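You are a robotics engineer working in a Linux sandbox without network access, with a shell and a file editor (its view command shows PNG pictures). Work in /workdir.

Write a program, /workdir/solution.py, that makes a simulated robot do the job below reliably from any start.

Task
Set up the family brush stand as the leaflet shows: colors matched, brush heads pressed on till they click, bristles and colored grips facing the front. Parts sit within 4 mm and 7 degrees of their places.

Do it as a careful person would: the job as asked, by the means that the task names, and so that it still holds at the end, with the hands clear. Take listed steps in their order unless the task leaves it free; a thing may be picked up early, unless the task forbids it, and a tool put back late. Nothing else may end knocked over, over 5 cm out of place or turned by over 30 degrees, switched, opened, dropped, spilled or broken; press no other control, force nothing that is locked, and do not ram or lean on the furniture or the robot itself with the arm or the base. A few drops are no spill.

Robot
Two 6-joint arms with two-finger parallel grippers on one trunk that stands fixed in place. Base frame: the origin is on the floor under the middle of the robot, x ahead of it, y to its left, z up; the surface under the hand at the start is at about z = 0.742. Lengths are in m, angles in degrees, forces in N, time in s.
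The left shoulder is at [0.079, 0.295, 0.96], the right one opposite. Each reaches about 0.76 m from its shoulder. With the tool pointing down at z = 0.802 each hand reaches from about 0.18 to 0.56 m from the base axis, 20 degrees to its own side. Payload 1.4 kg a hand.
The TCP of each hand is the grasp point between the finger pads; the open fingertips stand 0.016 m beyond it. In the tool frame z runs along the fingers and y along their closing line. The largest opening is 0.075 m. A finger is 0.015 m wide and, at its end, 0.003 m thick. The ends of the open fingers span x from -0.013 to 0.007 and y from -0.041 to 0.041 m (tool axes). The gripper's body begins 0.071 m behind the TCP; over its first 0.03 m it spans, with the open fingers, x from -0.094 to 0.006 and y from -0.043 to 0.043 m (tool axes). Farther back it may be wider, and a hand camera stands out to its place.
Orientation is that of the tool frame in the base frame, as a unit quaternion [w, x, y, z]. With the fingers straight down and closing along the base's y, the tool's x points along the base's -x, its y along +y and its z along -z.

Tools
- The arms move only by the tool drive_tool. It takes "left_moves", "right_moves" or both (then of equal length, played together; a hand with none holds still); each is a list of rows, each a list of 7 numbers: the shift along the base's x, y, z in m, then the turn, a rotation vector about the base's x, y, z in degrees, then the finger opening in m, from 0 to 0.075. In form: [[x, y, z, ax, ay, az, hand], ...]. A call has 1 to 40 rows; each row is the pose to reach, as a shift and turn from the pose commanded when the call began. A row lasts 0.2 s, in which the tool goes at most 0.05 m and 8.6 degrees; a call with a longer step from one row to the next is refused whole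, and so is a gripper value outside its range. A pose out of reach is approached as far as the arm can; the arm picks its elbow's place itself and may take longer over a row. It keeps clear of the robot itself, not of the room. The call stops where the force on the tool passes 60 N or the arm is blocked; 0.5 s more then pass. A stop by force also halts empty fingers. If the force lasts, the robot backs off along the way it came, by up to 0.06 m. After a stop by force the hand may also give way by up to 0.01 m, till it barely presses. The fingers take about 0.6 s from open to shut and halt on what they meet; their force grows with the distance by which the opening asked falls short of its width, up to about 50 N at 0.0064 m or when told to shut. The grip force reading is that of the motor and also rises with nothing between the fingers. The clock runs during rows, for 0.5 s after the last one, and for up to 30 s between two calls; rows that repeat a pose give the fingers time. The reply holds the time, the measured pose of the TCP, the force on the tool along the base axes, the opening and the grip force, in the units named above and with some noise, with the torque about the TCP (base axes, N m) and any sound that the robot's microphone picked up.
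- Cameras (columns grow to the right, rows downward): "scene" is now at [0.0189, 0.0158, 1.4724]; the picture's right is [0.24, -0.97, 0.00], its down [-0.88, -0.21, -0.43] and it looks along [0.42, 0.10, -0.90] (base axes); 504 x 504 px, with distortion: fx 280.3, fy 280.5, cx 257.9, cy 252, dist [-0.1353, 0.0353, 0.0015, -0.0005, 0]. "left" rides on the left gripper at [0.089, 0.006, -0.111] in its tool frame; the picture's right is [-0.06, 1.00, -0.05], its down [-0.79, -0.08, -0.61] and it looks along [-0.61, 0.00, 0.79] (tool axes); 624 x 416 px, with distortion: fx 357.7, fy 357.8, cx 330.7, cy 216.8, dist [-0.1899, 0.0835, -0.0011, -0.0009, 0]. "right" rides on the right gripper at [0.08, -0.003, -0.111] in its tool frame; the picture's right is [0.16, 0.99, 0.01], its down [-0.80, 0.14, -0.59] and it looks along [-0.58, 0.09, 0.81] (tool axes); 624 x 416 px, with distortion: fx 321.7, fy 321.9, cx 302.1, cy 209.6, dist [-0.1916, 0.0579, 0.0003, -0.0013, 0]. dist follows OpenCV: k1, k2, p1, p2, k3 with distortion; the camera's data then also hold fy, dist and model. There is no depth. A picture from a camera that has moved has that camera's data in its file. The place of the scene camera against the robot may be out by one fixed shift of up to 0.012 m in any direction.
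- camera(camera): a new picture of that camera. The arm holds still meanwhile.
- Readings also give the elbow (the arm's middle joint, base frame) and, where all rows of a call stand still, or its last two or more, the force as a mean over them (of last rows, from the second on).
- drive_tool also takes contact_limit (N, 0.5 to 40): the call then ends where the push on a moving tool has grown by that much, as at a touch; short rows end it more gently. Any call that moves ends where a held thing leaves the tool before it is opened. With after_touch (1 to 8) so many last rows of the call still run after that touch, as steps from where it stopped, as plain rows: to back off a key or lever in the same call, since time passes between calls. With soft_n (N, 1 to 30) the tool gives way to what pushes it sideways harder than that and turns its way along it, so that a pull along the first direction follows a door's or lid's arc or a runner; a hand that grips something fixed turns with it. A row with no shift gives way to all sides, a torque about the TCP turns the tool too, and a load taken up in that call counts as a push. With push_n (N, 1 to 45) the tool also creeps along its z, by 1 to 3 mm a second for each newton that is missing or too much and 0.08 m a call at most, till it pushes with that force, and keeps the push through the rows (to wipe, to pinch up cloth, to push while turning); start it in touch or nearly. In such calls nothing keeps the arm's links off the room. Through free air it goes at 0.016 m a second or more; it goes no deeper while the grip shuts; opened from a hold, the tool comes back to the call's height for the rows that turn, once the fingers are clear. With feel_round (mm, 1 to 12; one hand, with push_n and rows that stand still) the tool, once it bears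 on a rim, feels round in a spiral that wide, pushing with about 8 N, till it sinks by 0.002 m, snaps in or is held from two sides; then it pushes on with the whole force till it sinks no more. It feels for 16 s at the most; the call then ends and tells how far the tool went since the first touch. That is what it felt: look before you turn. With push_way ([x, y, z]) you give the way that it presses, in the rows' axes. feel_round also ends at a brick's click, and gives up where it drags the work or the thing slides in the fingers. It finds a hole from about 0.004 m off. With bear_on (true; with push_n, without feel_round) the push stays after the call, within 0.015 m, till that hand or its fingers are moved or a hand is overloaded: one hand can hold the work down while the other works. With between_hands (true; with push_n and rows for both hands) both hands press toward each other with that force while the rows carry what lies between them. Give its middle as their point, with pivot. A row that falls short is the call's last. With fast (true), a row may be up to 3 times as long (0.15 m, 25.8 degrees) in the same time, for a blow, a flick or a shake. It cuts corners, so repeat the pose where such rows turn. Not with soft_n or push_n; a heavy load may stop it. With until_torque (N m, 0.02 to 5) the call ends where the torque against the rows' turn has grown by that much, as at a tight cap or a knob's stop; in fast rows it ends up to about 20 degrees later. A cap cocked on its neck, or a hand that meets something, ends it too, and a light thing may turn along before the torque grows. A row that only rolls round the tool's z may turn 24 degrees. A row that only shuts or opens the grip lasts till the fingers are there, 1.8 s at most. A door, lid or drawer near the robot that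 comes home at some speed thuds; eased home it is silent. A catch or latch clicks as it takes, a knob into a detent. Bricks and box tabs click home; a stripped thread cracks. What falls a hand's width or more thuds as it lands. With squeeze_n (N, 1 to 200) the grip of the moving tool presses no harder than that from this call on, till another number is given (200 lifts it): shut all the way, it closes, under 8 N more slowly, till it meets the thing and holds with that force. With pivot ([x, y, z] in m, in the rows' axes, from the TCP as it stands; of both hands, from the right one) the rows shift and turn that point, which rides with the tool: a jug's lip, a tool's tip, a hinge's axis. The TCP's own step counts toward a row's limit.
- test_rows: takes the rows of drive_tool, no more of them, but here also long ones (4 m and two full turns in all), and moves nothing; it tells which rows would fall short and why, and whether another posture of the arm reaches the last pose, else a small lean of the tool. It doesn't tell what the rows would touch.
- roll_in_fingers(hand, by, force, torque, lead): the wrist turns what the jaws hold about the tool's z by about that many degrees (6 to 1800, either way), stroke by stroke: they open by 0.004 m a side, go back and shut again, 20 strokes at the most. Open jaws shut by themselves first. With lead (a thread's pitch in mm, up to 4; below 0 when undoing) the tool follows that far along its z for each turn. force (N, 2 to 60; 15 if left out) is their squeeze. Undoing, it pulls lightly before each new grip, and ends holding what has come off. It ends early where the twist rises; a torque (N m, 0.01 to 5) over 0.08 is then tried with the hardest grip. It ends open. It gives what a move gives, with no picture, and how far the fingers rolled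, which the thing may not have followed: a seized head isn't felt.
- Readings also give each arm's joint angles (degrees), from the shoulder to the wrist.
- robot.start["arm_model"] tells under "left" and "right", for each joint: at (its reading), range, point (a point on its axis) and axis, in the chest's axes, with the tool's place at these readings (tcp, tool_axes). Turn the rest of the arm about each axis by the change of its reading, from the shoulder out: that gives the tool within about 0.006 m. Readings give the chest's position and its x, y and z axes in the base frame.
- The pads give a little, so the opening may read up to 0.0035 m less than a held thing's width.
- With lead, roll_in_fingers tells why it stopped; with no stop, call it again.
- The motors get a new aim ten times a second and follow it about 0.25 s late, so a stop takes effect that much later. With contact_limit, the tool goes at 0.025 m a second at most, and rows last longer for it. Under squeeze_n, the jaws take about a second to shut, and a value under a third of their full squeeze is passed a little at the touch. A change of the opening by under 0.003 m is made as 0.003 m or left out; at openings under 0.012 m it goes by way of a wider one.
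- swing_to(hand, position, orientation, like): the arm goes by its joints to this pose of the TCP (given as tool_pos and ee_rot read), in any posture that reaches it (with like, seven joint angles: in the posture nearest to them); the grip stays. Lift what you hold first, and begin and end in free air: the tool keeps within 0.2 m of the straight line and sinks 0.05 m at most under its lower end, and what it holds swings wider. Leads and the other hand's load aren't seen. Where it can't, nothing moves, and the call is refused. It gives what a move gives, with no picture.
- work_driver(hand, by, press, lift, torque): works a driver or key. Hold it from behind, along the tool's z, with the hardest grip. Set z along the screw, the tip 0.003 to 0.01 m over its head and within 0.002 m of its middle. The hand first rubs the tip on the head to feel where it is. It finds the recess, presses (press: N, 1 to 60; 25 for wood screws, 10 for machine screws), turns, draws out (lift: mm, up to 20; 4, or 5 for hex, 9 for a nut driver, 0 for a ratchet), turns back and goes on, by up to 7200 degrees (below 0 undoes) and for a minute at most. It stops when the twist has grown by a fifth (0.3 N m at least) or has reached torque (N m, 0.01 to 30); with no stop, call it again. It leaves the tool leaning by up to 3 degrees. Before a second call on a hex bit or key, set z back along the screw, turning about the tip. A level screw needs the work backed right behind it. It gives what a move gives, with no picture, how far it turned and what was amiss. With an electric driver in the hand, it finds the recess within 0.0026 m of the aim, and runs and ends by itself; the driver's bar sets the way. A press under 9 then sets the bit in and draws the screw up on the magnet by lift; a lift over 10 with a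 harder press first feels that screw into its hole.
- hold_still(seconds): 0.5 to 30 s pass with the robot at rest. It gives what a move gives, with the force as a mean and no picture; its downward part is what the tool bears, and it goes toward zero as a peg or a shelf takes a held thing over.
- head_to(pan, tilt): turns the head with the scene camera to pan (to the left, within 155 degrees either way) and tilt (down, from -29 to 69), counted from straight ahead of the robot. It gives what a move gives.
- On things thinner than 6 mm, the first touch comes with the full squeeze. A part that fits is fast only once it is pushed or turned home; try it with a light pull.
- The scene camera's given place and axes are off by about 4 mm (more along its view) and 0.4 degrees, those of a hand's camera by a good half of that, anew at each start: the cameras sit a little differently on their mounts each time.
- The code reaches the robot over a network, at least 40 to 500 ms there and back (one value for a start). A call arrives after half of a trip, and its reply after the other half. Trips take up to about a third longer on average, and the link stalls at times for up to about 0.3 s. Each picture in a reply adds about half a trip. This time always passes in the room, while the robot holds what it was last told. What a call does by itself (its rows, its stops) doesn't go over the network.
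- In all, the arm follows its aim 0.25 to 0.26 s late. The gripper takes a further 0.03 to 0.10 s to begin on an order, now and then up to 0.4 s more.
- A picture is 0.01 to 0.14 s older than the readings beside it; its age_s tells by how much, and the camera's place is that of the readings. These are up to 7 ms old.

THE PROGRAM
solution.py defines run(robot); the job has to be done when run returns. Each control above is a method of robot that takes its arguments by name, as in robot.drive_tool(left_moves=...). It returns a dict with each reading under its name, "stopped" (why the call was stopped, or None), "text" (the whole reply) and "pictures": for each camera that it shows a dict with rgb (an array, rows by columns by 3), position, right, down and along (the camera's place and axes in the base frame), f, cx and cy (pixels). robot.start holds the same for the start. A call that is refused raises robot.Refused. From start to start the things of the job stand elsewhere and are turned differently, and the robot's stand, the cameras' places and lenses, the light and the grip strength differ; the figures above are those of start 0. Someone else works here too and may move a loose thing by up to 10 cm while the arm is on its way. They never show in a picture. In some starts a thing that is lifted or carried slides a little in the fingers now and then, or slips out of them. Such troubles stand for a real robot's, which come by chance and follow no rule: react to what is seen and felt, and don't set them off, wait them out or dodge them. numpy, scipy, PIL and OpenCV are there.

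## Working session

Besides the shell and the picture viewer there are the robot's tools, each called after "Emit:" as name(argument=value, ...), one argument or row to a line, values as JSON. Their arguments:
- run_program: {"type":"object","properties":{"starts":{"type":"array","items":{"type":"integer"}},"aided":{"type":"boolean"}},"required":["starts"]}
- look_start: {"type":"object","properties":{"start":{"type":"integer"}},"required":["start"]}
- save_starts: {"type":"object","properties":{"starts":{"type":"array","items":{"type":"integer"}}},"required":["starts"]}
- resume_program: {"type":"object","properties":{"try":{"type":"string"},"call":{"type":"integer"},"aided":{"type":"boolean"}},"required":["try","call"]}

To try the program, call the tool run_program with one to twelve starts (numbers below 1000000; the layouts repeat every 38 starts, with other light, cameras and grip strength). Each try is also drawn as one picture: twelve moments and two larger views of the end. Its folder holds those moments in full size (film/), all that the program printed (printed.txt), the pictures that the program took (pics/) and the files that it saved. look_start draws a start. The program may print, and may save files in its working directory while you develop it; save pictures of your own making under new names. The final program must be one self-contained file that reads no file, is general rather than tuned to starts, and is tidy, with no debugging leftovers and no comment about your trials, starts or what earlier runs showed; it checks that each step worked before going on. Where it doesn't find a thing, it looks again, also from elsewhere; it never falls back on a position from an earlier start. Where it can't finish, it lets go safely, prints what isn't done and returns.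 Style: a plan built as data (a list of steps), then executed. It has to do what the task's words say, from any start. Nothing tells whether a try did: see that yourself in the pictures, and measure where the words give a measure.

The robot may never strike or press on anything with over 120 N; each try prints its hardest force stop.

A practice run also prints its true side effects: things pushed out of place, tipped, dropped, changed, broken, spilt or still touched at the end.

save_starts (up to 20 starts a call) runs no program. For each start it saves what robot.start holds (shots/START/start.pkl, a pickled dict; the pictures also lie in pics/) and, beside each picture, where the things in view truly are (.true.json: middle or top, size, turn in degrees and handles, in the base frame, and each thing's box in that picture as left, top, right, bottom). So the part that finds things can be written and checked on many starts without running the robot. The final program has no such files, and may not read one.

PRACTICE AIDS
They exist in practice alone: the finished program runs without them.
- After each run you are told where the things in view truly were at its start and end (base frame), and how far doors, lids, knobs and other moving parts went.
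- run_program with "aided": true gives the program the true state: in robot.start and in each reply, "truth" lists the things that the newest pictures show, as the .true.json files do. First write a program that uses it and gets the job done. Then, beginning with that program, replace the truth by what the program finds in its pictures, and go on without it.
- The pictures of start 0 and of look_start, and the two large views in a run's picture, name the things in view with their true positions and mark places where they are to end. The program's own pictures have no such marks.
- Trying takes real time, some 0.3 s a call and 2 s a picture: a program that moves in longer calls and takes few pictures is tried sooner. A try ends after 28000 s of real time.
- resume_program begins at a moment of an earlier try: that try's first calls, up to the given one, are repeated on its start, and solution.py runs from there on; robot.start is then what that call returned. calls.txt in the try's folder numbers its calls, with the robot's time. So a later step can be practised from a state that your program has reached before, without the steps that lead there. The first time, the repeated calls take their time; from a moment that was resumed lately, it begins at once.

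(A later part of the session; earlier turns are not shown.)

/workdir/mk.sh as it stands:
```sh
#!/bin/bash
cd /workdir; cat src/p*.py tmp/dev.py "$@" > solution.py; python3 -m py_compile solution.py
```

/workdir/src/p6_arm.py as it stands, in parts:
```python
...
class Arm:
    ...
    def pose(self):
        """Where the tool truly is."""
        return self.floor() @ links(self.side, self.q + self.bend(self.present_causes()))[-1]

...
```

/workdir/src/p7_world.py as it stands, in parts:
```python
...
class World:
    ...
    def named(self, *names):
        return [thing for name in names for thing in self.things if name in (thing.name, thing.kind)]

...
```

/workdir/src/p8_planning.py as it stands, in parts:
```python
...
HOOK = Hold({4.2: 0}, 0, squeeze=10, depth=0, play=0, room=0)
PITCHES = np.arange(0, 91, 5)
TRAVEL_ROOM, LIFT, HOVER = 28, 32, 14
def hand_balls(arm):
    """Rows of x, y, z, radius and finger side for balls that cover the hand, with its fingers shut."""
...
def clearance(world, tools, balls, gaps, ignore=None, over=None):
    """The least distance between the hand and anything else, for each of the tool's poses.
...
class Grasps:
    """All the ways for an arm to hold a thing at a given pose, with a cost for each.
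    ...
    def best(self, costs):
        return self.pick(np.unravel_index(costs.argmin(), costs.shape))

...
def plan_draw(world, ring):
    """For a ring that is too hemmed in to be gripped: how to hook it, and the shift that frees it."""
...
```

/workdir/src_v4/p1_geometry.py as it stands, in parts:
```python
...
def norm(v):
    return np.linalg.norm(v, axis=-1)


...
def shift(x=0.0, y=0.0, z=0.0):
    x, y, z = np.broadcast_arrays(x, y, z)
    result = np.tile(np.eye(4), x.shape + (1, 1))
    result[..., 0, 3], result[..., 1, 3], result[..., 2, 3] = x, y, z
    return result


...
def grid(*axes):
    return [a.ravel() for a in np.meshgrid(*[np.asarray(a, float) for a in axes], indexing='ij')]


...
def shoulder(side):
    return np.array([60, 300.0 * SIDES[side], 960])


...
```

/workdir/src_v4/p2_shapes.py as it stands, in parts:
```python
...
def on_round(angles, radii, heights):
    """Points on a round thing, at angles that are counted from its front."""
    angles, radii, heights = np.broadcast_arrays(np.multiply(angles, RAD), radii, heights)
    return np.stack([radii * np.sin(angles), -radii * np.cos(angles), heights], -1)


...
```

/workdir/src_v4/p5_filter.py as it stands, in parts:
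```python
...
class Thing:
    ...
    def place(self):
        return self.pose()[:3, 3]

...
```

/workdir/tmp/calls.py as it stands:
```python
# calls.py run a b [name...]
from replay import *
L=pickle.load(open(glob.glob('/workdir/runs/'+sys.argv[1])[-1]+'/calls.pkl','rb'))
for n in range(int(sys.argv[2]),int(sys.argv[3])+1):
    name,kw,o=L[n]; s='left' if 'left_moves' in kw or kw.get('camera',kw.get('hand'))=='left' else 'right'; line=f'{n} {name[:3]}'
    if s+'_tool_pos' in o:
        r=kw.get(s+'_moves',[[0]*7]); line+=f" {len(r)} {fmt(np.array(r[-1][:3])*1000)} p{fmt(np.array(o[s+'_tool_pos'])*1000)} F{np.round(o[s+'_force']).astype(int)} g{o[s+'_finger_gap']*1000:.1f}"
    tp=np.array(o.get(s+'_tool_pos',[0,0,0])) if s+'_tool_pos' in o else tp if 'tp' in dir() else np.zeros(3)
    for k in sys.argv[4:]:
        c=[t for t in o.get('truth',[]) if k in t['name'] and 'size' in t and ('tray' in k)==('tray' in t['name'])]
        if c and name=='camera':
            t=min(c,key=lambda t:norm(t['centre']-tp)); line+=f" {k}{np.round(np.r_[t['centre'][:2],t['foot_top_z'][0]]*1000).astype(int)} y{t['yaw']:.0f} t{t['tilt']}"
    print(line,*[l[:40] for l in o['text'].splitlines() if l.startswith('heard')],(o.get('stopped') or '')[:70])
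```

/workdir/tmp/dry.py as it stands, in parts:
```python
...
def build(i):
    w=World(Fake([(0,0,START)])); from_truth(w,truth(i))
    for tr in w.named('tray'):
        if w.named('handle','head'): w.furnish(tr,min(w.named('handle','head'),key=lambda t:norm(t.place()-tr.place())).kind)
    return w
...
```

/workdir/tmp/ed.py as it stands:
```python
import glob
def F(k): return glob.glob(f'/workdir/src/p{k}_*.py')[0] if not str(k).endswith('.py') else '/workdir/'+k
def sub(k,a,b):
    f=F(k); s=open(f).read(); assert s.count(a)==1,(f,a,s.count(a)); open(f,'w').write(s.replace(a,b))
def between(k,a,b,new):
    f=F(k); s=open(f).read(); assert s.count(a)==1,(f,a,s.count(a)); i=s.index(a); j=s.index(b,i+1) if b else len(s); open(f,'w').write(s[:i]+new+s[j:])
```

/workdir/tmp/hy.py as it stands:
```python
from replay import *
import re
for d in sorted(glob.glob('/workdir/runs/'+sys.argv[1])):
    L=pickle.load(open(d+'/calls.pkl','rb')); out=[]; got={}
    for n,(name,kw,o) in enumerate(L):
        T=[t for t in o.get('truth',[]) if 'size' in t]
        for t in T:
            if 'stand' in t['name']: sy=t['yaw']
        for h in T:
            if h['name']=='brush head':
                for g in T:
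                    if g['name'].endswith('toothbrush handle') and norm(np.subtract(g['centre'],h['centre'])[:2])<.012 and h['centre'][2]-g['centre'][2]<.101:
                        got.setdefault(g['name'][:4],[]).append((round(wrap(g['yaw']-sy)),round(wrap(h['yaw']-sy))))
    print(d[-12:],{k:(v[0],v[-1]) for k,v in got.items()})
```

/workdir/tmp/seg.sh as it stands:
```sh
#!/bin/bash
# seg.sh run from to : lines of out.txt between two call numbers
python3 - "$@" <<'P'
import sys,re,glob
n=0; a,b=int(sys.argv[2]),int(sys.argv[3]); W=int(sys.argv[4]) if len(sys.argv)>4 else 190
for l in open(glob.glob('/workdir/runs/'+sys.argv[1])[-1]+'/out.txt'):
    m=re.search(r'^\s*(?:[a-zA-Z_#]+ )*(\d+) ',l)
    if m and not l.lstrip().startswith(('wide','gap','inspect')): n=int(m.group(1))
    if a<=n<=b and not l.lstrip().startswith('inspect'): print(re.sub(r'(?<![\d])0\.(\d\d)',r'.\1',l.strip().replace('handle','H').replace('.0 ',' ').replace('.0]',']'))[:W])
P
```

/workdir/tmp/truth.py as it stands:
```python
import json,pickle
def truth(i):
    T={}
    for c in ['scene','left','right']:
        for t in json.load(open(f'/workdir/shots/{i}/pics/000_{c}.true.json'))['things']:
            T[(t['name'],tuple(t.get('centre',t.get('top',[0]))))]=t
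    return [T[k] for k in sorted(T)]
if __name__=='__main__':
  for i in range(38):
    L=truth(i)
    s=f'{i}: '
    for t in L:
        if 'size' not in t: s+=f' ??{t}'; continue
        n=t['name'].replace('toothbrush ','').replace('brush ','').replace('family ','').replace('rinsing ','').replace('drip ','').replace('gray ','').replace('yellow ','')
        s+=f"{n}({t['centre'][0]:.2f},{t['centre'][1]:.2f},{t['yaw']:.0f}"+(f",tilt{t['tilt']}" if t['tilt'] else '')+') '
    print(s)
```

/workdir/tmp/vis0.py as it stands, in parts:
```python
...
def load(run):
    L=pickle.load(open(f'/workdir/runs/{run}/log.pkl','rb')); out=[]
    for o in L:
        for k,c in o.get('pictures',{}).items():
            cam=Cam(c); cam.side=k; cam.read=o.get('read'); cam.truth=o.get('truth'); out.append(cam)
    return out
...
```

```bash
cd /workdir/tmp && cat > hk.py <<'E'
from dry import *
w=world=build(37); ring=w.named('green ring')[0]; start=ring.pose()
flatness = ((PITCHES[:, None] - 40) / 5) ** 2
hooks = min((Grasps(world, arm, ring, start, LIFT, hold=HOOK) for arm in world.arms.values()),key=lambda hooks: (hooks.costs + flatness).min())
hook, middle = hooks.best(hooks.costs + flatness), np.array([[0, 0, ring.height / 2, ring.radius, 0]]); print((hooks.costs + flatness).min(),ring.place(),[h.place() for h in w.named('head')])
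for way in on_round(*grid(np.arange(75, 200, 15), [14, 28,45], [0])):
    frames = shift(*np.linspace(0, way, 6).T) @ start
    rooms = [clearance(world, frames @ offset, balls, 0, ring, start[2, 3] + 3) for offset, balls in ((np.eye(4), middle), (hook.tool, hand_balls(hook.arm)))]
    print(way.round(),*[r.round(1) for r in rooms],round(Grasps(world,hook.arm,ring,frames[-1],LIFT).costs.min()*1.,1) if 1 else 0)
E
python3 hk.py
```

```text
4.703495495746377 [ 544. -436.  742.] [array([ 516.5, -410. ,  746. ]), array([ 516.26, -349.18,  746.  ]), array([ 516.37, -289.39,  746.  ])]
[14. -4.  0.] [ 1.5  0.8  0.1 -2.6 -5.3 -8.1] [ 6.   5.4  4.1  2.4  0.5 -0.5] 5.8
[27. -7.  0.] [  1.5   0.1  -5.3 -10.7  -5.1   0.5] [ 6.   4.1  0.5 -2.6  1.1  3.9] 3.2
[ 43. -12.   0.] [ 1.5 -3.2 -9.5 -0.5  8.5 17.5] [ 6.   1.9 -2.6  3.2  6.5  9. ] 1.1
[14. -0.  0.] [ 1.5  1.5 -0.1 -2.9 -5.7 -8.5] [ 6.   5.7  4.   2.1  0.5 -0.6] 7.9
[28. -0.  0.] [  1.5  -0.1  -5.7 -10.2  -4.6   1. ] [ 6.   4.   0.5 -2.6  0.3  0. ] 5.2
[45. -0.  0.] [ 1.5 -3.5 -9.   0.   9.  18. ] [ 6.   1.6 -2.6  0.1 -0.4  1. ] 1.1
[14.  4.  0.] [ 1.5  2.2  0.1 -2.6 -5.3 -8. ] [ 6.   5.8  4.1  2.4  0.5 -0.1] 11.1
[27.  7.  0.] [  1.5   0.1  -5.3 -10.7  -5.4   0. ] [ 6.   4.1  0.5 -2.6 -2.8 -3.9] 9.4
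[43. 12.  0.] [ 1.5 -3.2 -9.6 -0.9  7.8 16.5] [ 6.   1.9 -2.6 -3.8 -5.2 -4.6] 1.2
[12.  7.  0.] [ 1.5  2.9  0.7 -1.8 -4.2 -6.6] [6.  5.5 4.2 3.  1.1 0.5] 15.3
[24. 14.  0.] [ 1.5  0.7 -4.2 -9.  -7.6 -2.8] [ 6.   4.2  1.1 -1.1 -4.  -5.7] 32.8
[39. 22.  0.] [  1.5  -2.3 -10.1  -3.6   4.2  12. ] [ 6.   2.7 -2.2 -5.6 -6.2 -5.1] 2.2
[10. 10.  0.] [ 1.5  3.5  1.5 -0.4 -2.4 -4.4] [ 6.   4.9  3.   1.1 -0.6 -1.9] 24.9
[20. 20.  0.] [  1.5   1.5  -2.4  -6.4 -10.3  -7.2] [ 6.   3.  -0.6 -2.8 -5.2 -7.8] 9.3
[32. 32.  0.] [ 1.5 -0.9 -7.2 -7.9 -1.5  4.8] [  6.    0.7  -3.1  -7.5 -11.8  -9.3] 7.8
[ 7. 12.  0.] [ 1.5  3.9  2.7  1.3 -0.1 -1.5] [ 6.   4.3  2.1 -0.3 -2.7 -4.9] 31.8
[14. 24.  0.] [ 1.5  2.7 -0.1 -2.9 -5.7 -8.5] [  6.    2.1  -2.7  -6.8  -9.1 -13.7] 24.1
[22. 39.  0.] [ 1.5  1.  -3.5 -8.  -9.  -4.5] [  6.   -0.8  -7.5 -12.7 -13.9 -10.2] 16.0
[ 4. 14.  0.] [1.5 4.2 4.1 3.3 2.6 1.9] [ 6.   3.9  1.7 -1.1 -3.8 -6.6] 19.4
[ 7. 27.  0.] [ 1.5  4.1  2.6  1.2 -0.3 -1.7] [  6.    1.7  -3.8  -9.3 -12.2 -16. ] 27.2
[12. 43.  0.] [ 1.5  3.2  0.8 -1.5 -3.8 -6.1] [  6.   -1.7 -10.4 -15.1 -10.1 -10.5] 15.4
[ 0. 14.  0.] [1.5 4.3 5.5 5.5 5.5 5.5] [ 6.   3.6  1.2 -1.  -3.7 -6.5] 13.8
[ 0. 28.  0.] [1.5 5.5 5.5 5.5 5.5 5.5] [  6.    1.2  -3.7  -9.1 -13.5 -13.7] 11.3
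[ 0. 45.  0.] [1.5 5.5 5.5 5.5 5.5 5.5] [  6.   -1.5 -10.1 -13.6  -7.5 -15.6] 15.1
[-4. 14.  0.] [1.5 4.2 6.9 7.7 8.4 9.1] [ 6.   3.5  1.  -1.4 -3.6 -5.7] 13.0
[-7. 27.  0.] [1.5 6.9 8.4 9.1 6.1 4.3] [  6.    1.   -3.6  -8.3 -12.2 -12.5] 8.9
[-12.  43.   0.] [1.5 7.8 8.4 4.5 4.2 7.6] [  6.   -1.9  -9.4 -13.5  -9.3 -13.6] 10.8
```

```bash
cd /workdir/tmp && cat > e.py <<'E'
from ed import *
between('8','def plan_draw(',None,'''def plan_draw(world, ring):
    """For a ring that is too hemmed in to be gripped: how to hook it, and the shift that frees it."""
    start, middle = ring.pose(), np.array([[0, 0, ring.height / 2, ring.radius, 0]])
    arm = min(world.arms.values(), key=lambda arm: norm(ring.place() - shoulder(arm.side)))
    options = [(min(Grasps(world, either, ring, start, LIFT).costs.min() for either in (arm, arm.other)), None, None)]
    if options[0][0] > 12:
        hooks = Grasps(world, arm, ring, start, LIFT, hold=HOOK)
        for way in on_round(*grid(np.arange(0, 360, 15), [14, 28], [0])):
            frames = shift(*np.linspace(0, way, 6).T) @ start
            rooms = clearance(world, frames, middle, 0, ring, start[2, 3] + 3)
            if rooms.min() > min(rooms[0] - 0.5, 3):
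                costs = np.maximum(hooks.costs, Grasps(world, arm, ring, frames[-1], LIFT, hold=HOOK).costs)
                costs += ((PITCHES[:, None] - 40) / 4) ** 2
                grip = Grasps(world, arm, ring, frames[-1], LIFT).costs.min()
                options.append((5 + costs.min() / 3 + norm(way) / 30 + grip, hooks.best(costs), way))
    return min(options, key=lambda option: option[0])[1:]
''')
E
python3 e.py && (python3 dry.py 37 26  > d1.txt 2>&1 & python3 dry.py 32 14 > d2.txt 2>&1; wait; cat d1.txt d2.txt); cd .. && ./mk.sh
```

```text
37 L30R25 R30 L55 L55tt L60ttt L60t R45 R45 h28R0(3)R40 tR50 tR45 R40 78s
26 L30L25 R25 R55 L55 L30 L30 h28R30 R30 R25 L50 R35 R35 47s
32 L25 R25 L25 L30 L60 L35 R10L30 h28L40 L40 L45 R15L35 R50 75s
14 L15L25 L40 L35 L20 L0 L35 R45 h28L35 L45 L45 R10L25 R45 75s
```

Emit:
run_program(
  starts=[26,37,31,12,14,32],
  aided=true,
)

```text
start 26: the program ran to its end; ended at 1324 s after 716 calls; force stops 0; side effects: none; picture: runs/033_start26/film.png
truly, at the start (base frame, m): family brush stand middle [0.471, 0.021, 0.762], turned -30.0 degrees; pink toothbrush handle middle [0.494, 0.364, 0.829], turned 5.0 degrees; pink ring middle [0.42, -0.278, 0.749], turned -135.0 degrees; blue toothbrush handle middle [0.482, 0.306, 0.829], turned 62.0 degrees; blue ring middle [0.396, -0.213, 0.749], turned -99.0 degrees; green toothbrush handle middle [0.47, 0.247, 0.829], turned 10.0 degrees; green ring middle [0.347, -0.371, 0.745], turned 153.0 degrees; floss box middle [0.418, 0.329, 0.768], turned -37.0 degrees; gray drip saucer middle [0.342, -0.265, 0.752], turned -44.0 degrees; yellow rinsing cup middle [0.352, 0.287, 0.785], turned -79.0 degrees; brush head middle [0.48, -0.2, 0.786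], turned -89.0 degrees; brush head middle [0.481, -0.26, 0.786], turned -89.0 degrees; brush head middle [0.481, -0.32, 0.786], turned -89.0 degrees; brush head tray middle [0.417, -0.261, 0.753], turned -89.0 degrees; handle tray middle [0.418, 0.319, 0.749], turned -102.0 degrees
truly, at the end (base frame, m): family brush stand middle [0.471, 0.021, 0.762], turned -30.0 degrees; pink toothbrush handle middle [0.375, 0.079, 0.849], turned -28.0 degrees; blue toothbrush handle middle [0.419, 0.051, 0.849], turned -27.0 degrees; blue ring middle [0.419, 0.052, 0.907], turned -68.0 degrees; green toothbrush handle middle [0.464, 0.026, 0.849], turned -30.0 degrees; green ring middle [0.465, 0.027, 0.907], turned -64.0 degrees; floss box middle [0.506, 0.0, 0.788], turned -31.0 degrees; gray drip saucer middle [0.561, -0.032, 0.772], turned -68.0 degrees; yellow rinsing cup middle [0.559, -0.033, 0.809], turned -110.0 degrees; brush head middle [0.463, 0.025, 0.948], turned -33.0 degrees; brush head middle [0.418, 0.05, 0.948], turned -33.0 degrees; brush head middle [0.374, 0.077, 0.948], turned -33.0 degrees; handle tray middle [0.417, 0.319, 0.749], turned -102.0 degrees; brush head tray middle [0.416, -0.26, 0.753], turned -90.0 degrees; blue pajama top middle [0.598, 0.571, 0.77], its own corners (two of the hem, then the upper outer ends) [[0.622, 0.582, 0.753], [0.599, 0.59, 0.742], [0.532, 0.655, 0.742], [0.631, 0.473, 0.756]], the middle of its top edge [0.548, 0.55, 0.742], 22% lying open

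start 37: the program ran to its end; ended at 1696 s after 883 calls; force stops 0; side effects: none; picture: runs/033_start37/film.png
truly, at the start (base frame, m): family brush stand middle [0.557, -0.058, 0.759], turned -97.0 degrees; pink toothbrush handle middle [0.592, 0.316, 0.826], turned 87.0 degrees; pink ring middle [0.455, -0.278, 0.746], turned -94.0 degrees; blue toothbrush handle middle [0.607, 0.258, 0.826], turned 50.0 degrees; blue ring middle [0.45, -0.336, 0.746], turned -65.0 degrees; green toothbrush handle middle [0.621, 0.199, 0.826], turned -28.0 degrees; green ring middle [0.544, -0.436, 0.746], turned 79.0 degrees; floss box middle [0.495, 0.268, 0.765], turned 149.0 degrees; gray drip saucer middle [0.396, -0.33, 0.749], turned -115.0 degrees; yellow rinsing cup middle [0.526, 0.192, 0.782], turned 137.0 degrees; brush head middle [0.515, -0.29, 0.782], turned -66.0 degrees; brush head middle [0.515, -0.35, 0.782], turned -57.0 degrees; brush head middle [0.515, -0.41, 0.782], turned -90.0 degrees; brush head tray middle [0.452, -0.35, 0.75], turned -90.0 degrees; handle tray middle [0.544, 0.242, 0.746], turned -76.0 degrees
truly, at the end (base frame, m): family brush stand middle [0.558, -0.059, 0.759], turned -96.0 degrees; pink toothbrush handle middle [0.57, 0.053, 0.846], turned -95.0 degrees; pink ring middle [0.57, 0.053, 0.904], turned -122.0 degrees; blue toothbrush handle middle [0.564, 0.0, 0.846], turned -97.0 degrees; green toothbrush handle middle [0.559, -0.051, 0.846], turned -97.0 degrees; green ring middle [0.559, -0.051, 0.904], turned -29.0 degrees; floss box middle [0.554, -0.099, 0.785], turned 84.0 degrees; gray drip saucer middle [0.546, -0.162, 0.769], turned -51.0 degrees; yellow rinsing cup middle [0.546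, -0.161, 0.806], turned 106.0 degrees; brush head middle [0.568, 0.052, 0.944], turned -86.0 degrees; brush head middle [0.562, 0.001, 0.945], turned -97.0 degrees; brush head middle [0.557, -0.051, 0.944], turned -93.0 degrees; brush head tray middle [0.453, -0.35, 0.75], turned -90.0 degrees; handle tray middle [0.538, 0.243, 0.746], turned -75.0 degrees

start 31: the program ran to its end; ended at 1989 s after 705 calls; force stops 0; side effects: none; picture: runs/033_start31/film.png
truly, at the start (base frame, m): family brush stand middle [0.41, 0.058, 0.77], turned 19.0 degrees; pink toothbrush handle middle [0.371, 0.412, 0.837], turned 166.0 degrees; pink ring middle [0.442, -0.272, 0.758], turned 41.0 degrees; blue toothbrush handle middle [0.359, 0.471, 0.837], turned 7.0 degrees; blue ring middle [0.344, -0.232, 0.757], turned -35.0 degrees; green toothbrush handle middle [0.383, 0.354, 0.837], turned -140.0 degrees; green ring middle [0.339, -0.132, 0.757], turned 81.0 degrees; floss box middle [0.229, 0.46, 0.776], turned -95.0 degrees; gray drip saucer middle [0.318, -0.185, 0.761], turned -118.0 degrees; yellow rinsing cup middle [0.275, 0.369, 0.793], turned 4.0 degrees; brush head middle [0.434, -0.098, 0.79], turned -81.0 degrees; brush head middle [0.41, -0.159, 0.79], turned -78.0 degrees; brush head middle [0.424, -0.247, 0.79], turned -96.0 degrees; handle tray middle [0.307, 0.4, 0.757], turned -79.0 degrees; brush head tray middle [0.371, -0.186, 0.761], turned -79.0 degrees
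truly, at the end (base frame, m): family brush stand middle [0.408, 0.152, 0.77], turned -22.0 degrees; pink toothbrush handle middle [0.305, 0.194, 0.857], turned -19.0 degrees; pink ring middle [0.379, -0.062, 0.782], turned 50.0 degrees; blue toothbrush handle middle [0.355, 0.189, 0.858], turned -22.0 degrees; blue ring middle [0.356, 0.2, 0.915], turned -43.0 degrees; green toothbrush handle middle [0.401, 0.155, 0.857], turned -29.0 degrees; green ring middle [0.401, 0.155, 0.915], turned 53.0 degrees; floss box middle [0.445, 0.137, 0.796], turned 159.0 degrees; gray drip saucer middle [0.504, 0.113, 0.781], turned -111.0 degrees; yellow rinsing cup middle [0.504, 0.115, 0.817], turned -67.0 degrees; brush head middle [0.211, 0.042, 0.765], turned -158.0 degrees; brush head middle [0.206, -0.009, 0.764], turned -60.0 degrees; handle tray middle [0.306, 0.402, 0.757], turned -78.0 degrees; blue pajama top middle [0.488, 0.668, 0.779], its own corners (two of the hem, then the upper outer ends) [[0.511, 0.68, 0.761], [0.488, 0.686, 0.751], [0.416, 0.746, 0.75], [0.529, 0.573, 0.765]], the middle of its top edge [0.44, 0.642, 0.751], 22% lying open

start 12: the program ran to its end; ended at 1345 s after 701 calls; force stops 0; side effects: none; picture: runs/033_start12/film.png
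truly, at the start (base frame, m): family brush stand middle [0.544, 0.102, 0.765], turned 177.0 degrees; pink toothbrush handle middle [0.554, 0.375, 0.832], turned -139.0 degrees; pink ring middle [0.488, -0.094, 0.752], turned 14.0 degrees; blue toothbrush handle middle [0.543, 0.316, 0.832], turned 109.0 degrees; blue ring middle [0.463, -0.149, 0.752], turned 6.0 degrees; green toothbrush handle middle [0.565, 0.434, 0.832], turned -94.0 degrees; green ring middle [0.381, -0.129, 0.752], turned -20.0 degrees; floss box middle [0.434, 0.53, 0.767], turned 77.0 degrees; gray drip saucer middle [0.365, -0.191, 0.755], turned 116.0 degrees; yellow rinsing cup middle [0.453, 0.366, 0.788], turned -26.0 degrees; brush head middle [0.543, -0.149, 0.784], turned -132.0 degrees; brush head middle [0.51, -0.21, 0.784], turned -121.0 degrees; brush head middle [0.469, -0.273, 0.784], turned -148.0 degrees; handle tray middle [0.49, 0.387, 0.752], turned -101.0 degrees; brush head tray middle [0.448, -0.172, 0.756], turned -113.0 degrees
truly, at the end (base frame, m): family brush stand middle [0.544, 0.102, 0.765], turned 178.0 degrees; pink toothbrush handle middle [0.656, 0.098, 0.852], turned 175.0 degrees; blue toothbrush handle middle [0.603, 0.1, 0.852], turned 179.0 degrees; green toothbrush handle middle [0.551, 0.102, 0.852], turned 177.0 degrees; floss box middle [0.504, 0.104, 0.791], turned -3.0 degrees; gray drip saucer middle [0.44, 0.107, 0.775], turned 143.0 degrees; yellow rinsing cup middle [0.439, 0.107, 0.812], turned -62.0 degrees; brush head middle [0.656, 0.1, 0.951], turned 174.0 degrees; brush head middle [0.603, 0.101, 0.951], turned 179.0 degrees; brush head middle [0.551, 0.104, 0.95], turned -179.0 degrees; handle tray middle [0.488, 0.387, 0.752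], turned -101.0 degrees; brush head tray middle [0.45, -0.173, 0.756], turned -113.0 degrees

start 14: the program ran to its end; ended at 1625 s after 740 calls; force stops 0; side effects: none; picture: runs/033_start14/film.png
truly, at the start (base frame, m): family brush stand middle [0.501, 0.112, 0.763], turned -17.0 degrees; pink toothbrush handle middle [0.443, 0.299, 0.83], turned -130.0 degrees; pink ring middle [0.459, -0.189, 0.75], turned -63.0 degrees; blue toothbrush handle middle [0.434, 0.358, 0.83], turned -165.0 degrees; blue ring middle [0.446, -0.104, 0.75], turned -53.0 degrees; green toothbrush handle middle [0.426, 0.418, 0.83], turned 60.0 degrees; green ring middle [0.408, -0.324, 0.746], turned 135.0 degrees; floss box middle [0.48, 0.502, 0.765], turned 66.0 degrees; gray drip saucer middle [0.371, -0.239, 0.753], turned -54.0 degrees; yellow rinsing cup middle [0.349, 0.286, 0.786], turned 158.0 degrees; brush head middle [0.494, -0.13, 0.786], turned -88.0 degrees; brush head middle [0.479, -0.212, 0.782], turned -57.0 degrees; brush head middle [0.483, -0.252, 0.782], turned -83.0 degrees; handle tray middle [0.37, 0.349, 0.75], turned -82.0 degrees; brush head tray middle [0.432, -0.192, 0.754], turned -88.0 degrees
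truly, at the end (base frame, m): family brush stand middle [0.501, 0.112, 0.763], turned -17.0 degrees; pink toothbrush handle middle [0.393, 0.143, 0.85], turned -15.0 degrees; blue toothbrush handle middle [0.443, 0.129, 0.85], turned -16.0 degrees; green toothbrush handle middle [0.492, 0.115, 0.85], turned -16.0 degrees; green ring middle [0.492, 0.115, 0.908], turned 147.0 degrees; floss box middle [0.539, 0.1, 0.789], turned -16.0 degrees; gray drip saucer middle [0.6, 0.083, 0.773], turned -45.0 degrees; yellow rinsing cup middle [0.598, 0.082, 0.81], turned 132.0 degrees; brush head middle [0.492, 0.113, 0.95], turned -15.0 degrees; brush head middle [0.443, 0.128, 0.948], turned -16.0 degrees; brush head middle [0.392, 0.142, 0.949], turned -16.0 degrees; handle tray middle [0.359, 0.347, 0.75], turned -83.0 degrees; brush head tray middle [0.431, -0.197, 0.754], turned -88.0 degrees; blue pajama top middle [0.583, 0.637, 0.771], its own corners (two of the hem, then the upper outer ends) [[0.607, 0.648, 0.754], [0.584, 0.655, 0.743], [0.517, 0.72, 0.743], [0.618, 0.539, 0.757]], the middle of its top edge [0.534, 0.614, 0.743], 22% lying open

start 32: the program ran to its end; ended at 1263 s after 709 calls; force stops 0; side effects: none; picture: runs/033_start32/film.png
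truly, at the start (base frame, m): family brush stand middle [0.523, 0.107, 0.753], turned -108.0 degrees; pink toothbrush handle middle [0.478, 0.34, 0.82], turned -125.0 degrees; pink ring middle [0.424, -0.249, 0.74], turned 137.0 degrees; blue toothbrush handle middle [0.495, 0.398, 0.82], turned -56.0 degrees; blue ring middle [0.371, -0.242, 0.74], turned -73.0 degrees; green toothbrush handle middle [0.512, 0.455, 0.82], turned -144.0 degrees; green ring middle [0.487, -0.121, 0.74], turned -27.0 degrees; floss box middle [0.546, 0.544, 0.755], turned -3.0 degrees; gray drip saucer middle [0.456, -0.174, 0.744], turned 73.0 degrees; yellow rinsing cup middle [0.366, 0.404, 0.776], turned 137.0 degrees; brush head middle [0.538, -0.12, 0.777], turned -97.0 degrees; brush head middle [0.531, -0.179, 0.777], turned -97.0 degrees; brush head middle [0.513, -0.25, 0.773], turned -68.0 degrees; handle tray middle [0.432, 0.416, 0.74], turned -106.0 degrees; brush head tray middle [0.468, -0.172, 0.744], turned -97.0 degrees
truly, at the end (base frame, m): family brush stand middle [0.523, 0.107, 0.753], turned -108.0 degrees; pink toothbrush handle middle [0.557, 0.214, 0.84], turned -109.0 degrees; pink ring middle [0.557, 0.214, 0.898], turned 134.0 degrees; blue toothbrush handle middle [0.541, 0.164, 0.84], turned -108.0 degrees; blue ring middle [0.541, 0.164, 0.898], turned -29.0 degrees; green toothbrush handle middle [0.524, 0.114, 0.84], turned -108.0 degrees; green ring middle [0.525, 0.114, 0.898], turned -10.0 degrees; floss box middle [0.51, 0.069, 0.779], turned -108.0 degrees; gray drip saucer middle [0.49, 0.009, 0.764], turned 103.0 degrees; yellow rinsing cup middle [0.489, 0.009, 0.8], turned 87.0 degrees; brush head middle [0.555, 0.214, 0.94],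 turned -106.0 degrees; brush head middle [0.54, 0.165, 0.939], turned -109.0 degrees; brush head middle [0.523, 0.114, 0.939], turned -107.0 degrees; handle tray middle [0.429, 0.415, 0.74], turned -106.0 degrees; brush head tray middle [0.472, -0.17, 0.744], turned -95.0 degrees
```

```bash
cd /workdir && N=45 python3 tmp/ev.py '033_*' | cut -c1-210; cd tmp; python3 hy.py '033*'; python3 - <<'E'
import pickle,glob
for d in sorted(glob.glob('/workdir/runs/033*')):
    L=pickle.load(open(d+'/calls.pkl','rb'))
    for n,(name,kw,o) in enumerate(L):
        for l in o['text'].splitlines():
            if 'out of reach' in l: print(d[-12:],n,o.get(l.split()[0]+'_joint angles'),l[55:170])
E
```

```text
== 033_start12
D:f67 | D:s92 | D:c120 | D:ph160 | D:bh208 | D:gh244 | D:pr301 | BLOCKED 344 blue ring 31.9 for 23 | D:br373 | D:gr412 | D:ph416 | D:bh420 | D:gh424 | ## 493 heard: snap | D:h498 | ## 570 heard: snap | D:h575 |
== 033_start14
D:f62 | D:s91 | D:c131 | D:gh165 | MOVED handle 172-175 [-5.  0.  1.] | D:bh205 | MOVED handle 212-215 [-5. -2. -2.] | BLOCKED 232 pink handle 16.3 for 11 | BLOCKED 253 pink handle 7.2 for 0 | D:ph292 | D:gr324
== 033_start26
D:f87 | D:s112 | D:c150 | D:gh202 | D:bh256 | D:ph293 | TROUBLE 306 the fingers do not get to the green ring draw_out, reach, reach | D:gr366 | D:br398 | D:pr442 | D:ph447 | D:bh451 | D:gh455 | ## 485 heard: sn
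== 033_start31
D:f56 | D:s83 | D:c108 | D:gh139 | D:bh169 | D:ph217 | D:gr243 | D:br271 | MOVED head 281-283 [ 4.  2. -1.] | ## stopped 284 stopped in row 24 (right hand): the held thing left the tool; the commanded pose is n
== 033_start32
D:f52 | D:s103 | D:c131 | D:ph167 | D:bh220 | MOVED handle 231-233 [-3. -1.  0.] | D:gh257 | MOVED head 265-268 [3. 0. 1.] | BLOCKED 282 pink ring 3.2 for -0.5 | D:pr328 | BLOCKED 377 blue ring 6.9 for 0 | D:br
== 033_start37
D:f90 | D:s112 | D:c152 | D:ph253 | MOVED handle 264-266 [-3. -1.  1.] | D:bh345 | MOVED handle 357-359 [-3.  2.  0.] | D:gh426 | BLOCKED 449 pink ring 6.3 for 0 | D:pr475 | D:br502 | BLOCKED 542 green ring 2.6
/033_start12 {'pink': ((-3, -4), (-3, -4)), 'blue': ((1, 1), (1, 1)), 'gree': ((-1, 3), (-1, 3))}
/033_start14 {'gree': ((1, 2), (1, 2)), 'blue': ((0, 0), (1, 1)), 'pink': ((2, 1), (2, 1))}
/033_start26 {'gree': ((0, -3), (0, -3)), 'blue': ((-1, -7), (3, -3)), 'pink': ((1, -4), (2, -3))}
/033_start31 {}
/033_start32 {'pink': ((-3, 1), (-1, 2)), 'blue': ((0, -1), (0, -1)), 'gree': ((0, 1), (0, 1))}
/033_start37 {'pink': ((1, 9), (1, 10)), 'blue': ((-1, -1), (-1, -1)), 'gree': ((-1, 3), (-1, 3))}
```

```bash
cd /workdir && sed -i 's/^/ /;s/^ //' tmp/ev.py && cat tmp/ev.py | head -30; N=70 python3 tmp/ev.py '033_*' | sed 's/D:[a-z]*[0-9]* | //g' | cut -c1-1900
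```

```text
# ev.py run... : events from out.txt merged with unintended true moves
import sys,pickle,re,glob,numpy as np
for d in sorted(sum([glob.glob('/workdir/runs/'+a) for a in sys.argv[1:]],[])):
    print('==',d[14:]); L=pickle.load(open(d+'/calls.pkl','rb')); last={}; ev=[]
    for n,(name,kw,o) in enumerate(L):
        for t in o.get('truth',[]) if name in('camera','start') else []:
            if 'size' in t and t['name'].split()[-1] in('stand','tray'):
                v=np.r_[np.array(t['centre'][:2])*1000,t['yaw']]; k=t['name'].split()[-2]
                if k in last and np.abs(v-last[k][1]).max()>2.5: ev.append((n,f"MOVED {k} {last[k][0]}-{n} {np.round(v-last[k][1])}")); last[k]=[n,v]
                last.setdefault(k,[n,v])[0]=n
    n=0; done=[]
    for l in open(d+'/out.txt'):
        m=re.search(r'^\s*(?:[a-zA-Z_#]+ )*(\d+) ',l)
        if m and not l.lstrip().startswith(('wide','gap','inspect')): n=int(m.group(1))
        if l.startswith('DONE'): ev.append((n,'D:'+''.join(x[0] for x in l.split(' est')[0].split()[3:])+str(n)))
        elif re.search('TROUBLE|BLOCKED|##|Stopped|Error|may not',l): ev.append((n,re.sub(r"[\[\]']|work_on, |advance, ",'',l.strip().replace("'",''))[:110]))
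    out=[]
    for _,e in sorted(ev,key=lambda x:x[0]):
        if not out or out[-1]!=e: out.append(e)
    print(' | '.join(out[:int(__import__('os').environ.get('N',34))]))
== 033_start12
BLOCKED 344 blue ring 31.9 for 23 | ## 493 heard: snap | ## 570 heard: snap | ## 614 heard: snap | D:c700
== 033_start14
MOVED handle 172-175 [-5.  0.  1.] | MOVED handle 212-215 [-5. -2. -2.] | BLOCKED 232 pink handle 16.3 for 11 | BLOCKED 253 pink handle 7.2 for 0 | MOVED head 385-389 [-1. -5.  0.] | BLOCKED 399 pink ring 7.1 for 0 | ## 447 heard: snap | TROUBLE 545 the fingers do not get to the head grasp, grasp, reach, reach | ## 621 heard: snap | ## 664 heard: snap | D:c739
== 033_start26
TROUBLE 306 the fingers do not get to the green ring draw_out, reach, reach | ## 485 heard: snap | ## 524 heard: snap | ## 559 heard: snap | D:c715
== 033_start31
MOVED head 281-283 [ 4.  2. -1.] | ## stopped 284 stopped in row 24 (right hand): the held thing left the tool; the commanded pose is now the mea | TROUBLE 285 the right arm was stopped in row 24 (right hand): the held thing left the tool; the commanded pose | MOVED brush 283-289 [ -6.  68. -30.] | MOVED head 283-289 [-93. 188. -39.] | MOVED head 328-330 [ 3. -2.  0.] | MOVED head 381-384 [ 3. -2.  1.] | MOVED head 412-414 [  7. -21.   6.] | TROUBLE 498 the pink ring is not where it was grasp, grasp, reach, reach, confirm | MOVED head 510-514 [-6.  0.  3.] | MOVED head 514-516 [ 3. -1.  0.] | ## stopped 517 stopped in row 16 (right hand): the held thing left the tool; the commanded pose is now the mea | TROUBLE 518 the right arm was stopped in row 16 (right hand): the held thing left the tool; the commanded pose | MOVED brush 516-522 [  4.  26. -11.] | MOVED head 516-522 [ 3. 71. 30.] | ## 546 heard: thud | ## stopped 546 stopped in row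 11 (left hand): the held thing left the tool; the commanded pose is now the meas | TROUBLE 547 the left arm was stopped in row 11 (left hand): the held thing left the tool; the commanded pose i | MOVED head 545-551 [ 26. -24.  12.] | TROUBLE 596 the pink ring is not where it was grasp, grasp, reach, reach, confirm | TROUBLE 625 the pink ring is not where it was grasp, grasp, reach, reach, confirm | ## stopped 667 stopped in row 6 (right hand): the held thing left the tool; the commanded pose is now the meas | TROUBLE 668 the right arm was stopped in row 6 (right hand): the held thing left the tool; the commanded pose  | MOVED head 666-672 [3. 3. 3.] | MOVED head 689-691 [-5. -7. -2.] | MOVED head 691-693 [-19.   1.  -2.] | MOVED head 701-704 [ -5. -10.  -2.] | TROUBLE 704 the pink ring is not where it was grasp, grasp, reach, reach, confirm | Stopped because the pink ring is not where it was. Not done: rings onto their handles; grips s
== 033_start32
MOVED handle 231-233 [-3. -1.  0.] | MOVED head 265-268 [3. 0. 1.] | BLOCKED 282 pink ring 3.2 for -0.5 | BLOCKED 377 blue ring 6.9 for 0 | BLOCKED 425 green ring 6.6 for 0 | ## 514 heard: snap | MOVED head 534-536 [3. 1. 0.] | ## 575 heard: snap | ## 623 heard: snap | D:c708
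== 033_start37
MOVED handle 264-266 [-3. -1.  1.] | MOVED handle 357-359 [-3.  2.  0.] | BLOCKED 449 pink ring 6.3 for 0 | BLOCKED 542 green ring 2.6 for -0.5 | ## stopped 556 stopped in row 5 (right hand): the held thing left the tool; the commanded pose is now the meas | TROUBLE 557 the right arm was stopped in row 5 (right hand): the held thing left the tool; the commanded pose  | BLOCKED 600 green ring 6.0 for 0 | ## 687 heard: snap | ## 748 heard: snap | ## 792 heard: snap | D:c882
```

```bash
cd /workdir && tmp/seg.sh '033_*31' 271 289 150; cd tmp; python3 calls.py '033_*31' 271 289 'pink ring' 'head tray' | cut -c1-150; grep -n "pink ring" ../runs/033_start31/out.txt | grep -v "wide\|inspect" | cut -c1-120; python3 zoom.py 6 300 033_start31:273:pinkring:0,0,4:28 033_start31:275:pinkring:0,0,4:28 033_start31:277:pinkring:0,0,4:28 033_start31:281:pinkring:0,0,4:28 033_start31:283:pinkring:0,0,4:28 033_start31:22:pinkring:0,0,4:28
```

```text
271 r bluering(77,.95,1.43,6) [0.9 4.8 5.9 0]
DONE 271 579s blue ring est[-0.6 -0.2 0.1 0.1 0 -77] true[0 0 0 -20] tilt 0,0
grasp 271 pink ring right pitch 0 z 16 q [4 48.1 86.2 47.4 92.6 9.7] doubt 9.8
274 r pinkring(86,.94,1.65,5) [0.9 1.9 3.3 0]
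276 r pinkring(94,.93,1.55,3) [1 1.9 3.4 0]
278 r pinkring(101,.82,1.41,2) [0.9 1.9 3.4 0]
281 r pinkring(63,.92,1.14,3) [0.8 1.1 3.9 0]
gap 17.5 in hand [0 0.2 -0.7 -1.3 0.5 0.4]
wide pink ring 1.61,1->1.88 [0.1 0.2 -1.4 -3 0.3 -1]
283 r head!(141,.13,.18,2) head!(105,.15,.18,1) pinkring(68,.78,1.10,14) [-0.4 1 4.6 0]
insert 283 pink ring ending -158,0
## stopped 284 stopped in row 24 (right hand): the held thing left the tool; the commanded pose is now the measured one
TROUBLE 285 the right arm was stopped in row 24 (right hand): the held thing left the tool; the commanded pose is now the measured one ['work_on', 'ad
wide cup 1.45,33->1.75 [6.1 -11 -2.2 0.9 1 -1.8]
289 r stand!(315,.16,.18,4) pinkH!(149,.03,.01,2) blueH!(191,.16,.12,17) greenH!(171,.15,.15,4) pinkring!(85,.09,.04,4) bluering!(61,.07,.04,2) greenr
wide cup 1.87,36->2.01 [2.6 5.6 11.4 0.5 1.7 -0.5]
271 cam pink ring[ 443 -272  754] y41 t0 head tray[ 371 -186  749] y-78 t0 
272 dri 2 [0.0 0.0 0.0] p[331.4 16.6 973.7] F[1 0 1] g33.1 
273 dri 16 [110.5 -288.1 -183.9] p[441.0 -275.3 804.7] F[1 0 1] g33.1 
274 cam pink ring[ 443 -272  754] y41 t0 head tray[ 371 -186  749] y-78 t0 
275 dri 7 [-0.1 4.7 -20.5] p[442.8 -272.9 785.5] F[1 0 2] g33.1 
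276 cam pink ring[ 443 -272  754] y41 t0 head tray[ 371 -186  749] y-78 t0 
277 dri 6 [-0.4 -0.8 -12.9] p[443.6 -272.6 772.0] F[0 1 1] g33.1 
278 cam pink ring[ 443 -272  754] y41 t0 head tray[ 371 -186  749] y-78 t0 
279 dri 4 [6.8 0.0 9.9] p[442.4 -270.4 770.3] F[0 0 1] g33.1 
280 dri 2 [0.0 0.0 0.0] p[442.4 -270.9 770.3] F[-1  0  0] g17.5 
281 cam pink ring[ 443 -271  754] y41 t0 head tray[ 371 -185  749] y-78 t0 
282 dri 9 [6.0 -1.0 44.8] p[443.0 -272.5 799.3] F[ 0  0 -2] g17.5 
283 cam pink ring[ 444 -272  781] y39 t6 head tray[ 375 -184  749] y-80 t7 
284 dri 24 [-144.3 295.5 167.5] p[304.9 19.6 970.1] F[ 0 -1  0] g0.0 stopped in row 24 (right hand): the held thing left the tool; the comm
285 swi 1 [0.0 0.0 0.0] p[305.0 19.3 971.7] F[ 0 -1  0] g0.0 
286 dri 1 [0.6 0.4 4.3] p[305.1 19.3 971.7] F[0 0 1] g0.0 
287 dri 2 [0.0 0.0 0.0] p[305.2 19.2 971.8] F[0 1 0] g33.8 
288 dri 10 [10.8 2.7 33.1] p[312.9 24.2 1009.1] F[-2 -2 -2] g33.8 
289 cam pink ring[290 -92 870] y-6 t39 head tray[282   4 749] y-119 t38 
19:   found 23 pink ring 2.48 [445.3 -271.0 756.7] [3.3 1.0 2.8 0.0]
165: grasp 271 pink ring right pitch 0 z 16 q [4.0 48.1 86.2 47.4 92.6 9.7] doubt 9.8
173: insert 283 pink ring ending -158,0
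200:   found 318 pink ring 2.95 [332.2 115.2 786.7] [38.9 205.9 -92.3 0.0]
206:   found 326 pink ring 2.41 [235.7 133.9 761.6] [-55.6 224.9 -116.4 0.0]
208:   found 328 pink ring 2.86 [336.0 168.6 792.3] [46.2 260.1 -85.7 0.0]
297:   found 478 pink ring 2.72 [469.8 223.7 759.2] [163.5 352.0 -16.3 0.0]
305:   found 486 pink ring 2.16 [314.8 -143.0 770.1] [10.8 -10.5 -6.1 0.0]
312: grasp 494 pink ring right pitch 80 z 10 q [22.3 55.2 82.0 71.3 77.3 19.7] doubt 7.1
314:TROUBLE 498 the pink ring is not where it was ['work_on', 'advance', 'grasp', 'grasp', 'reach', 'reach', 'confirm']
319: grasp 503 pink ring right pitch 80 z 10 q [19.1 53.2 86.8 67.1 69.7 16.5] doubt 6.8
331: insert 516 pink ring ending 60,0
343:   found 525 pink ring 2.28 [391.3 -57.6 762.6] [24.7 -20.1 -11.9 0.0]
346:   found 527 pink ring 2.06 [362.7 -27.2 756.2] [-3.6 10.6 -18.2 0.0]
355: grasp 531 pink ring left pitch 25 z 16 q [53.3 39.3 97.2 16.8 96.3 -7.2] doubt 9.2
365: insert 545 pink ring ending -52,0
399:   found 572 pink ring 1.99 [429.9 -67.8 763.5] [26.0 -22.2 -26.6 0.0]
415:   found 588 pink ring 2.05 [430.7 -67.1 761.9] [26.1 -23.0 -28.0 0.0]
420: grasp 592 pink ring right pitch 70 z 12 q [20.1 54.3 77.1 56.8 72.1 81.9] doubt 9.4
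422:TROUBLE 596 the pink ring is not where it was ['work_on', 'advance', 'grasp', 'grasp', 'reach', 'reach', 'confirm']
433:   found 605 pink ring 2.03 [424.4 -32.5 766.9] [20.3 19.1 -23.4 0.0]
445: grasp 621 pink ring left pitch 75 z 11 q [30.5 47.6 91.2 25.8 58.7 87.7] doubt 7.0
447:TROUBLE 625 the pink ring is not where it was ['work_on', 'advance', 'grasp', 'grasp', 'reach', 'reach', 'confirm']
455:   found 635 pink ring 1.98 [426.6 -27.9 763.7] [22.3 23.8 -26.6 0.0]
466: grasp 649 pink ring right pitch 90 z 7 q [44.6 63.5 51.1 73.5 105.8 -22.4] doubt 8.5
477: insert 666 pink ring ending 105,0
486:   found 681 pink ring 2.03 [434.6 -47.2 760.0] [21.3 -13.1 -32.4 0.0]
497:   found 693 pink ring 1.97 [415.3 -60.1 766.7] [32.2 -7.4 -17.8 0.0]
504: grasp 701 pink ring left pitch 80 z 10 q [31.9 64.2 60.3 58.3 56.9 64.0] doubt 7.7
506:TROUBLE 704 the pink ring is not where it was ['work_on', 'advance', 'grasp', 'grasp', 'reach', 'reach', 'confirm']
507:Stopped because the pink ring is not where it was. Not done: rings onto their handles; grips still to the front; heaTraceback (most recent call last):
  File "/workdir/tmp/zoom.py", line 5, in <module>
    r,n,name,*m=a.split(':'); d=glob.glob('/workdir/runs/'+r+'*')[-1]; w,p=restore(f'{d}/s{int(n):03d}.pkl'); ms=w.study(p)
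                                                                           ~~~~~~~^^^^^^^^^^^^^^^^^^^^^^^^^^
  File "/workdir/tmp/replay.py", line 20, in restore
    d,data,side,truth=pickle.load(open(f,'rb')); w=World(Fake([(0,0,START)])); w.truth=truth
                                  ~~~~^^^^^^^^
FileNotFoundError: [Errno 2] No such file or directory: '/workdir/runs/033_start31/s273.pkl'
```

View /workdir/tmp/a.png

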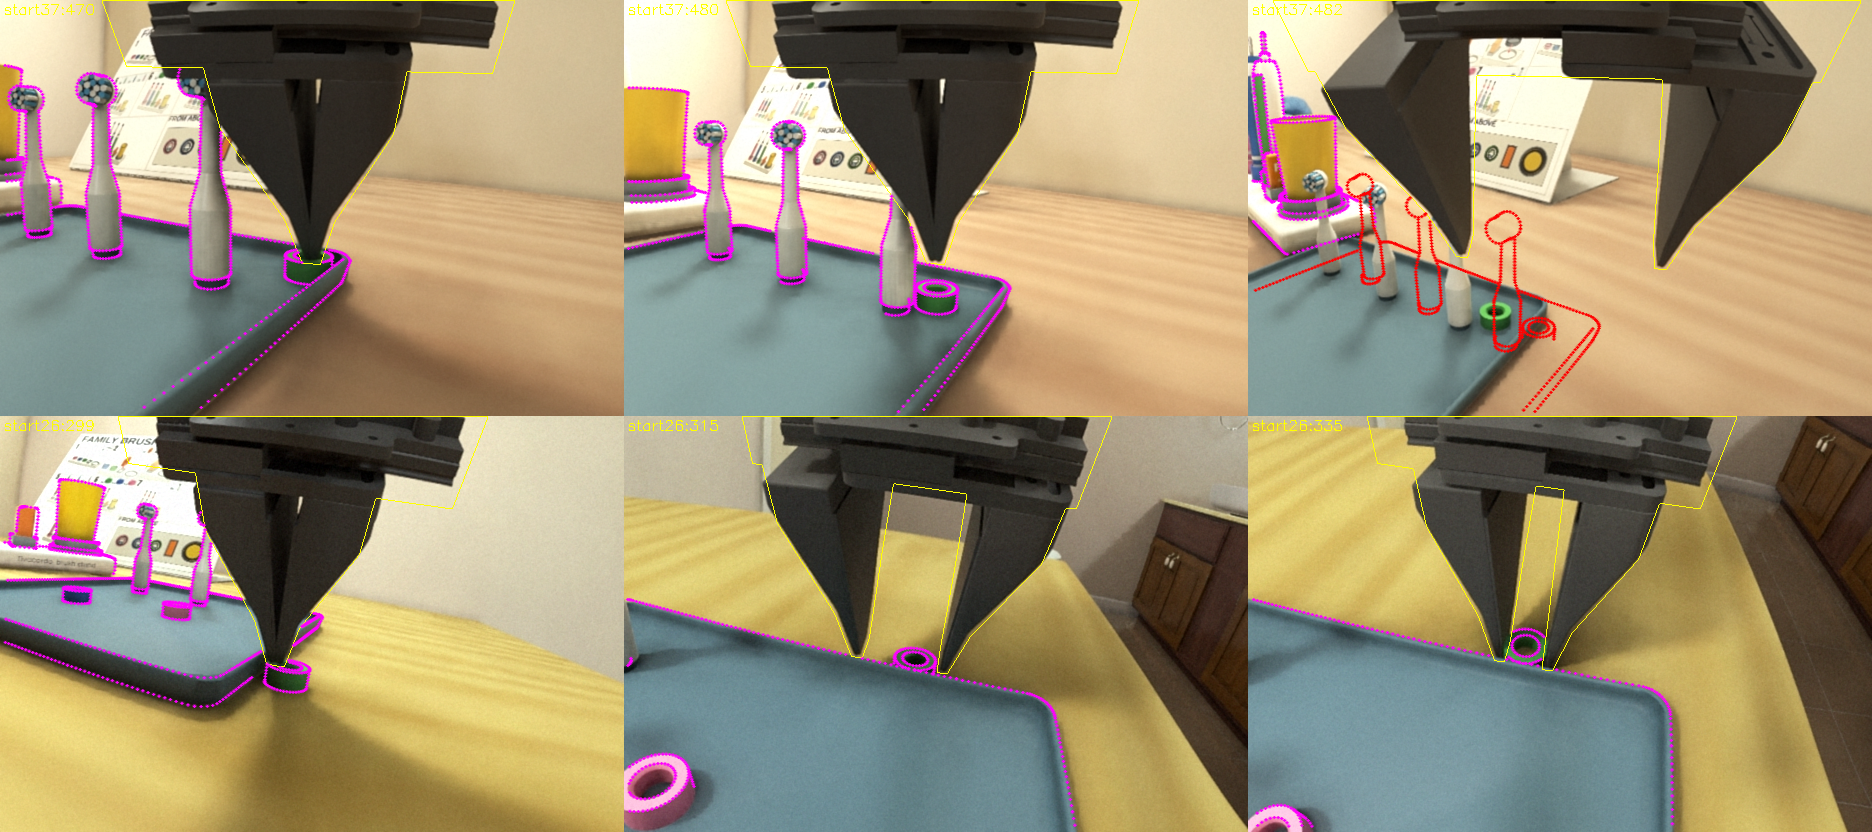

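```bash
cd /workdir/tmp; python3 zoom.py 5 300 $(for n in 23 274 278 281 283; do echo 033_start31:$n:pinkring:0,0,4:24; done) && echo ok
```

```text
Traceback (most recent call last):
  File "/workdir/tmp/zoom.py", line 11, in <module>
    _,u,c,t=best; half=(float(m[1]) if len(m)>1 else 1.2*max(t.radius,t.height/2))*p.focal[0]/c[2]; k=S/2/half
    ^^^^^^^
TypeError: cannot unpack non-iterable NoneType object
```

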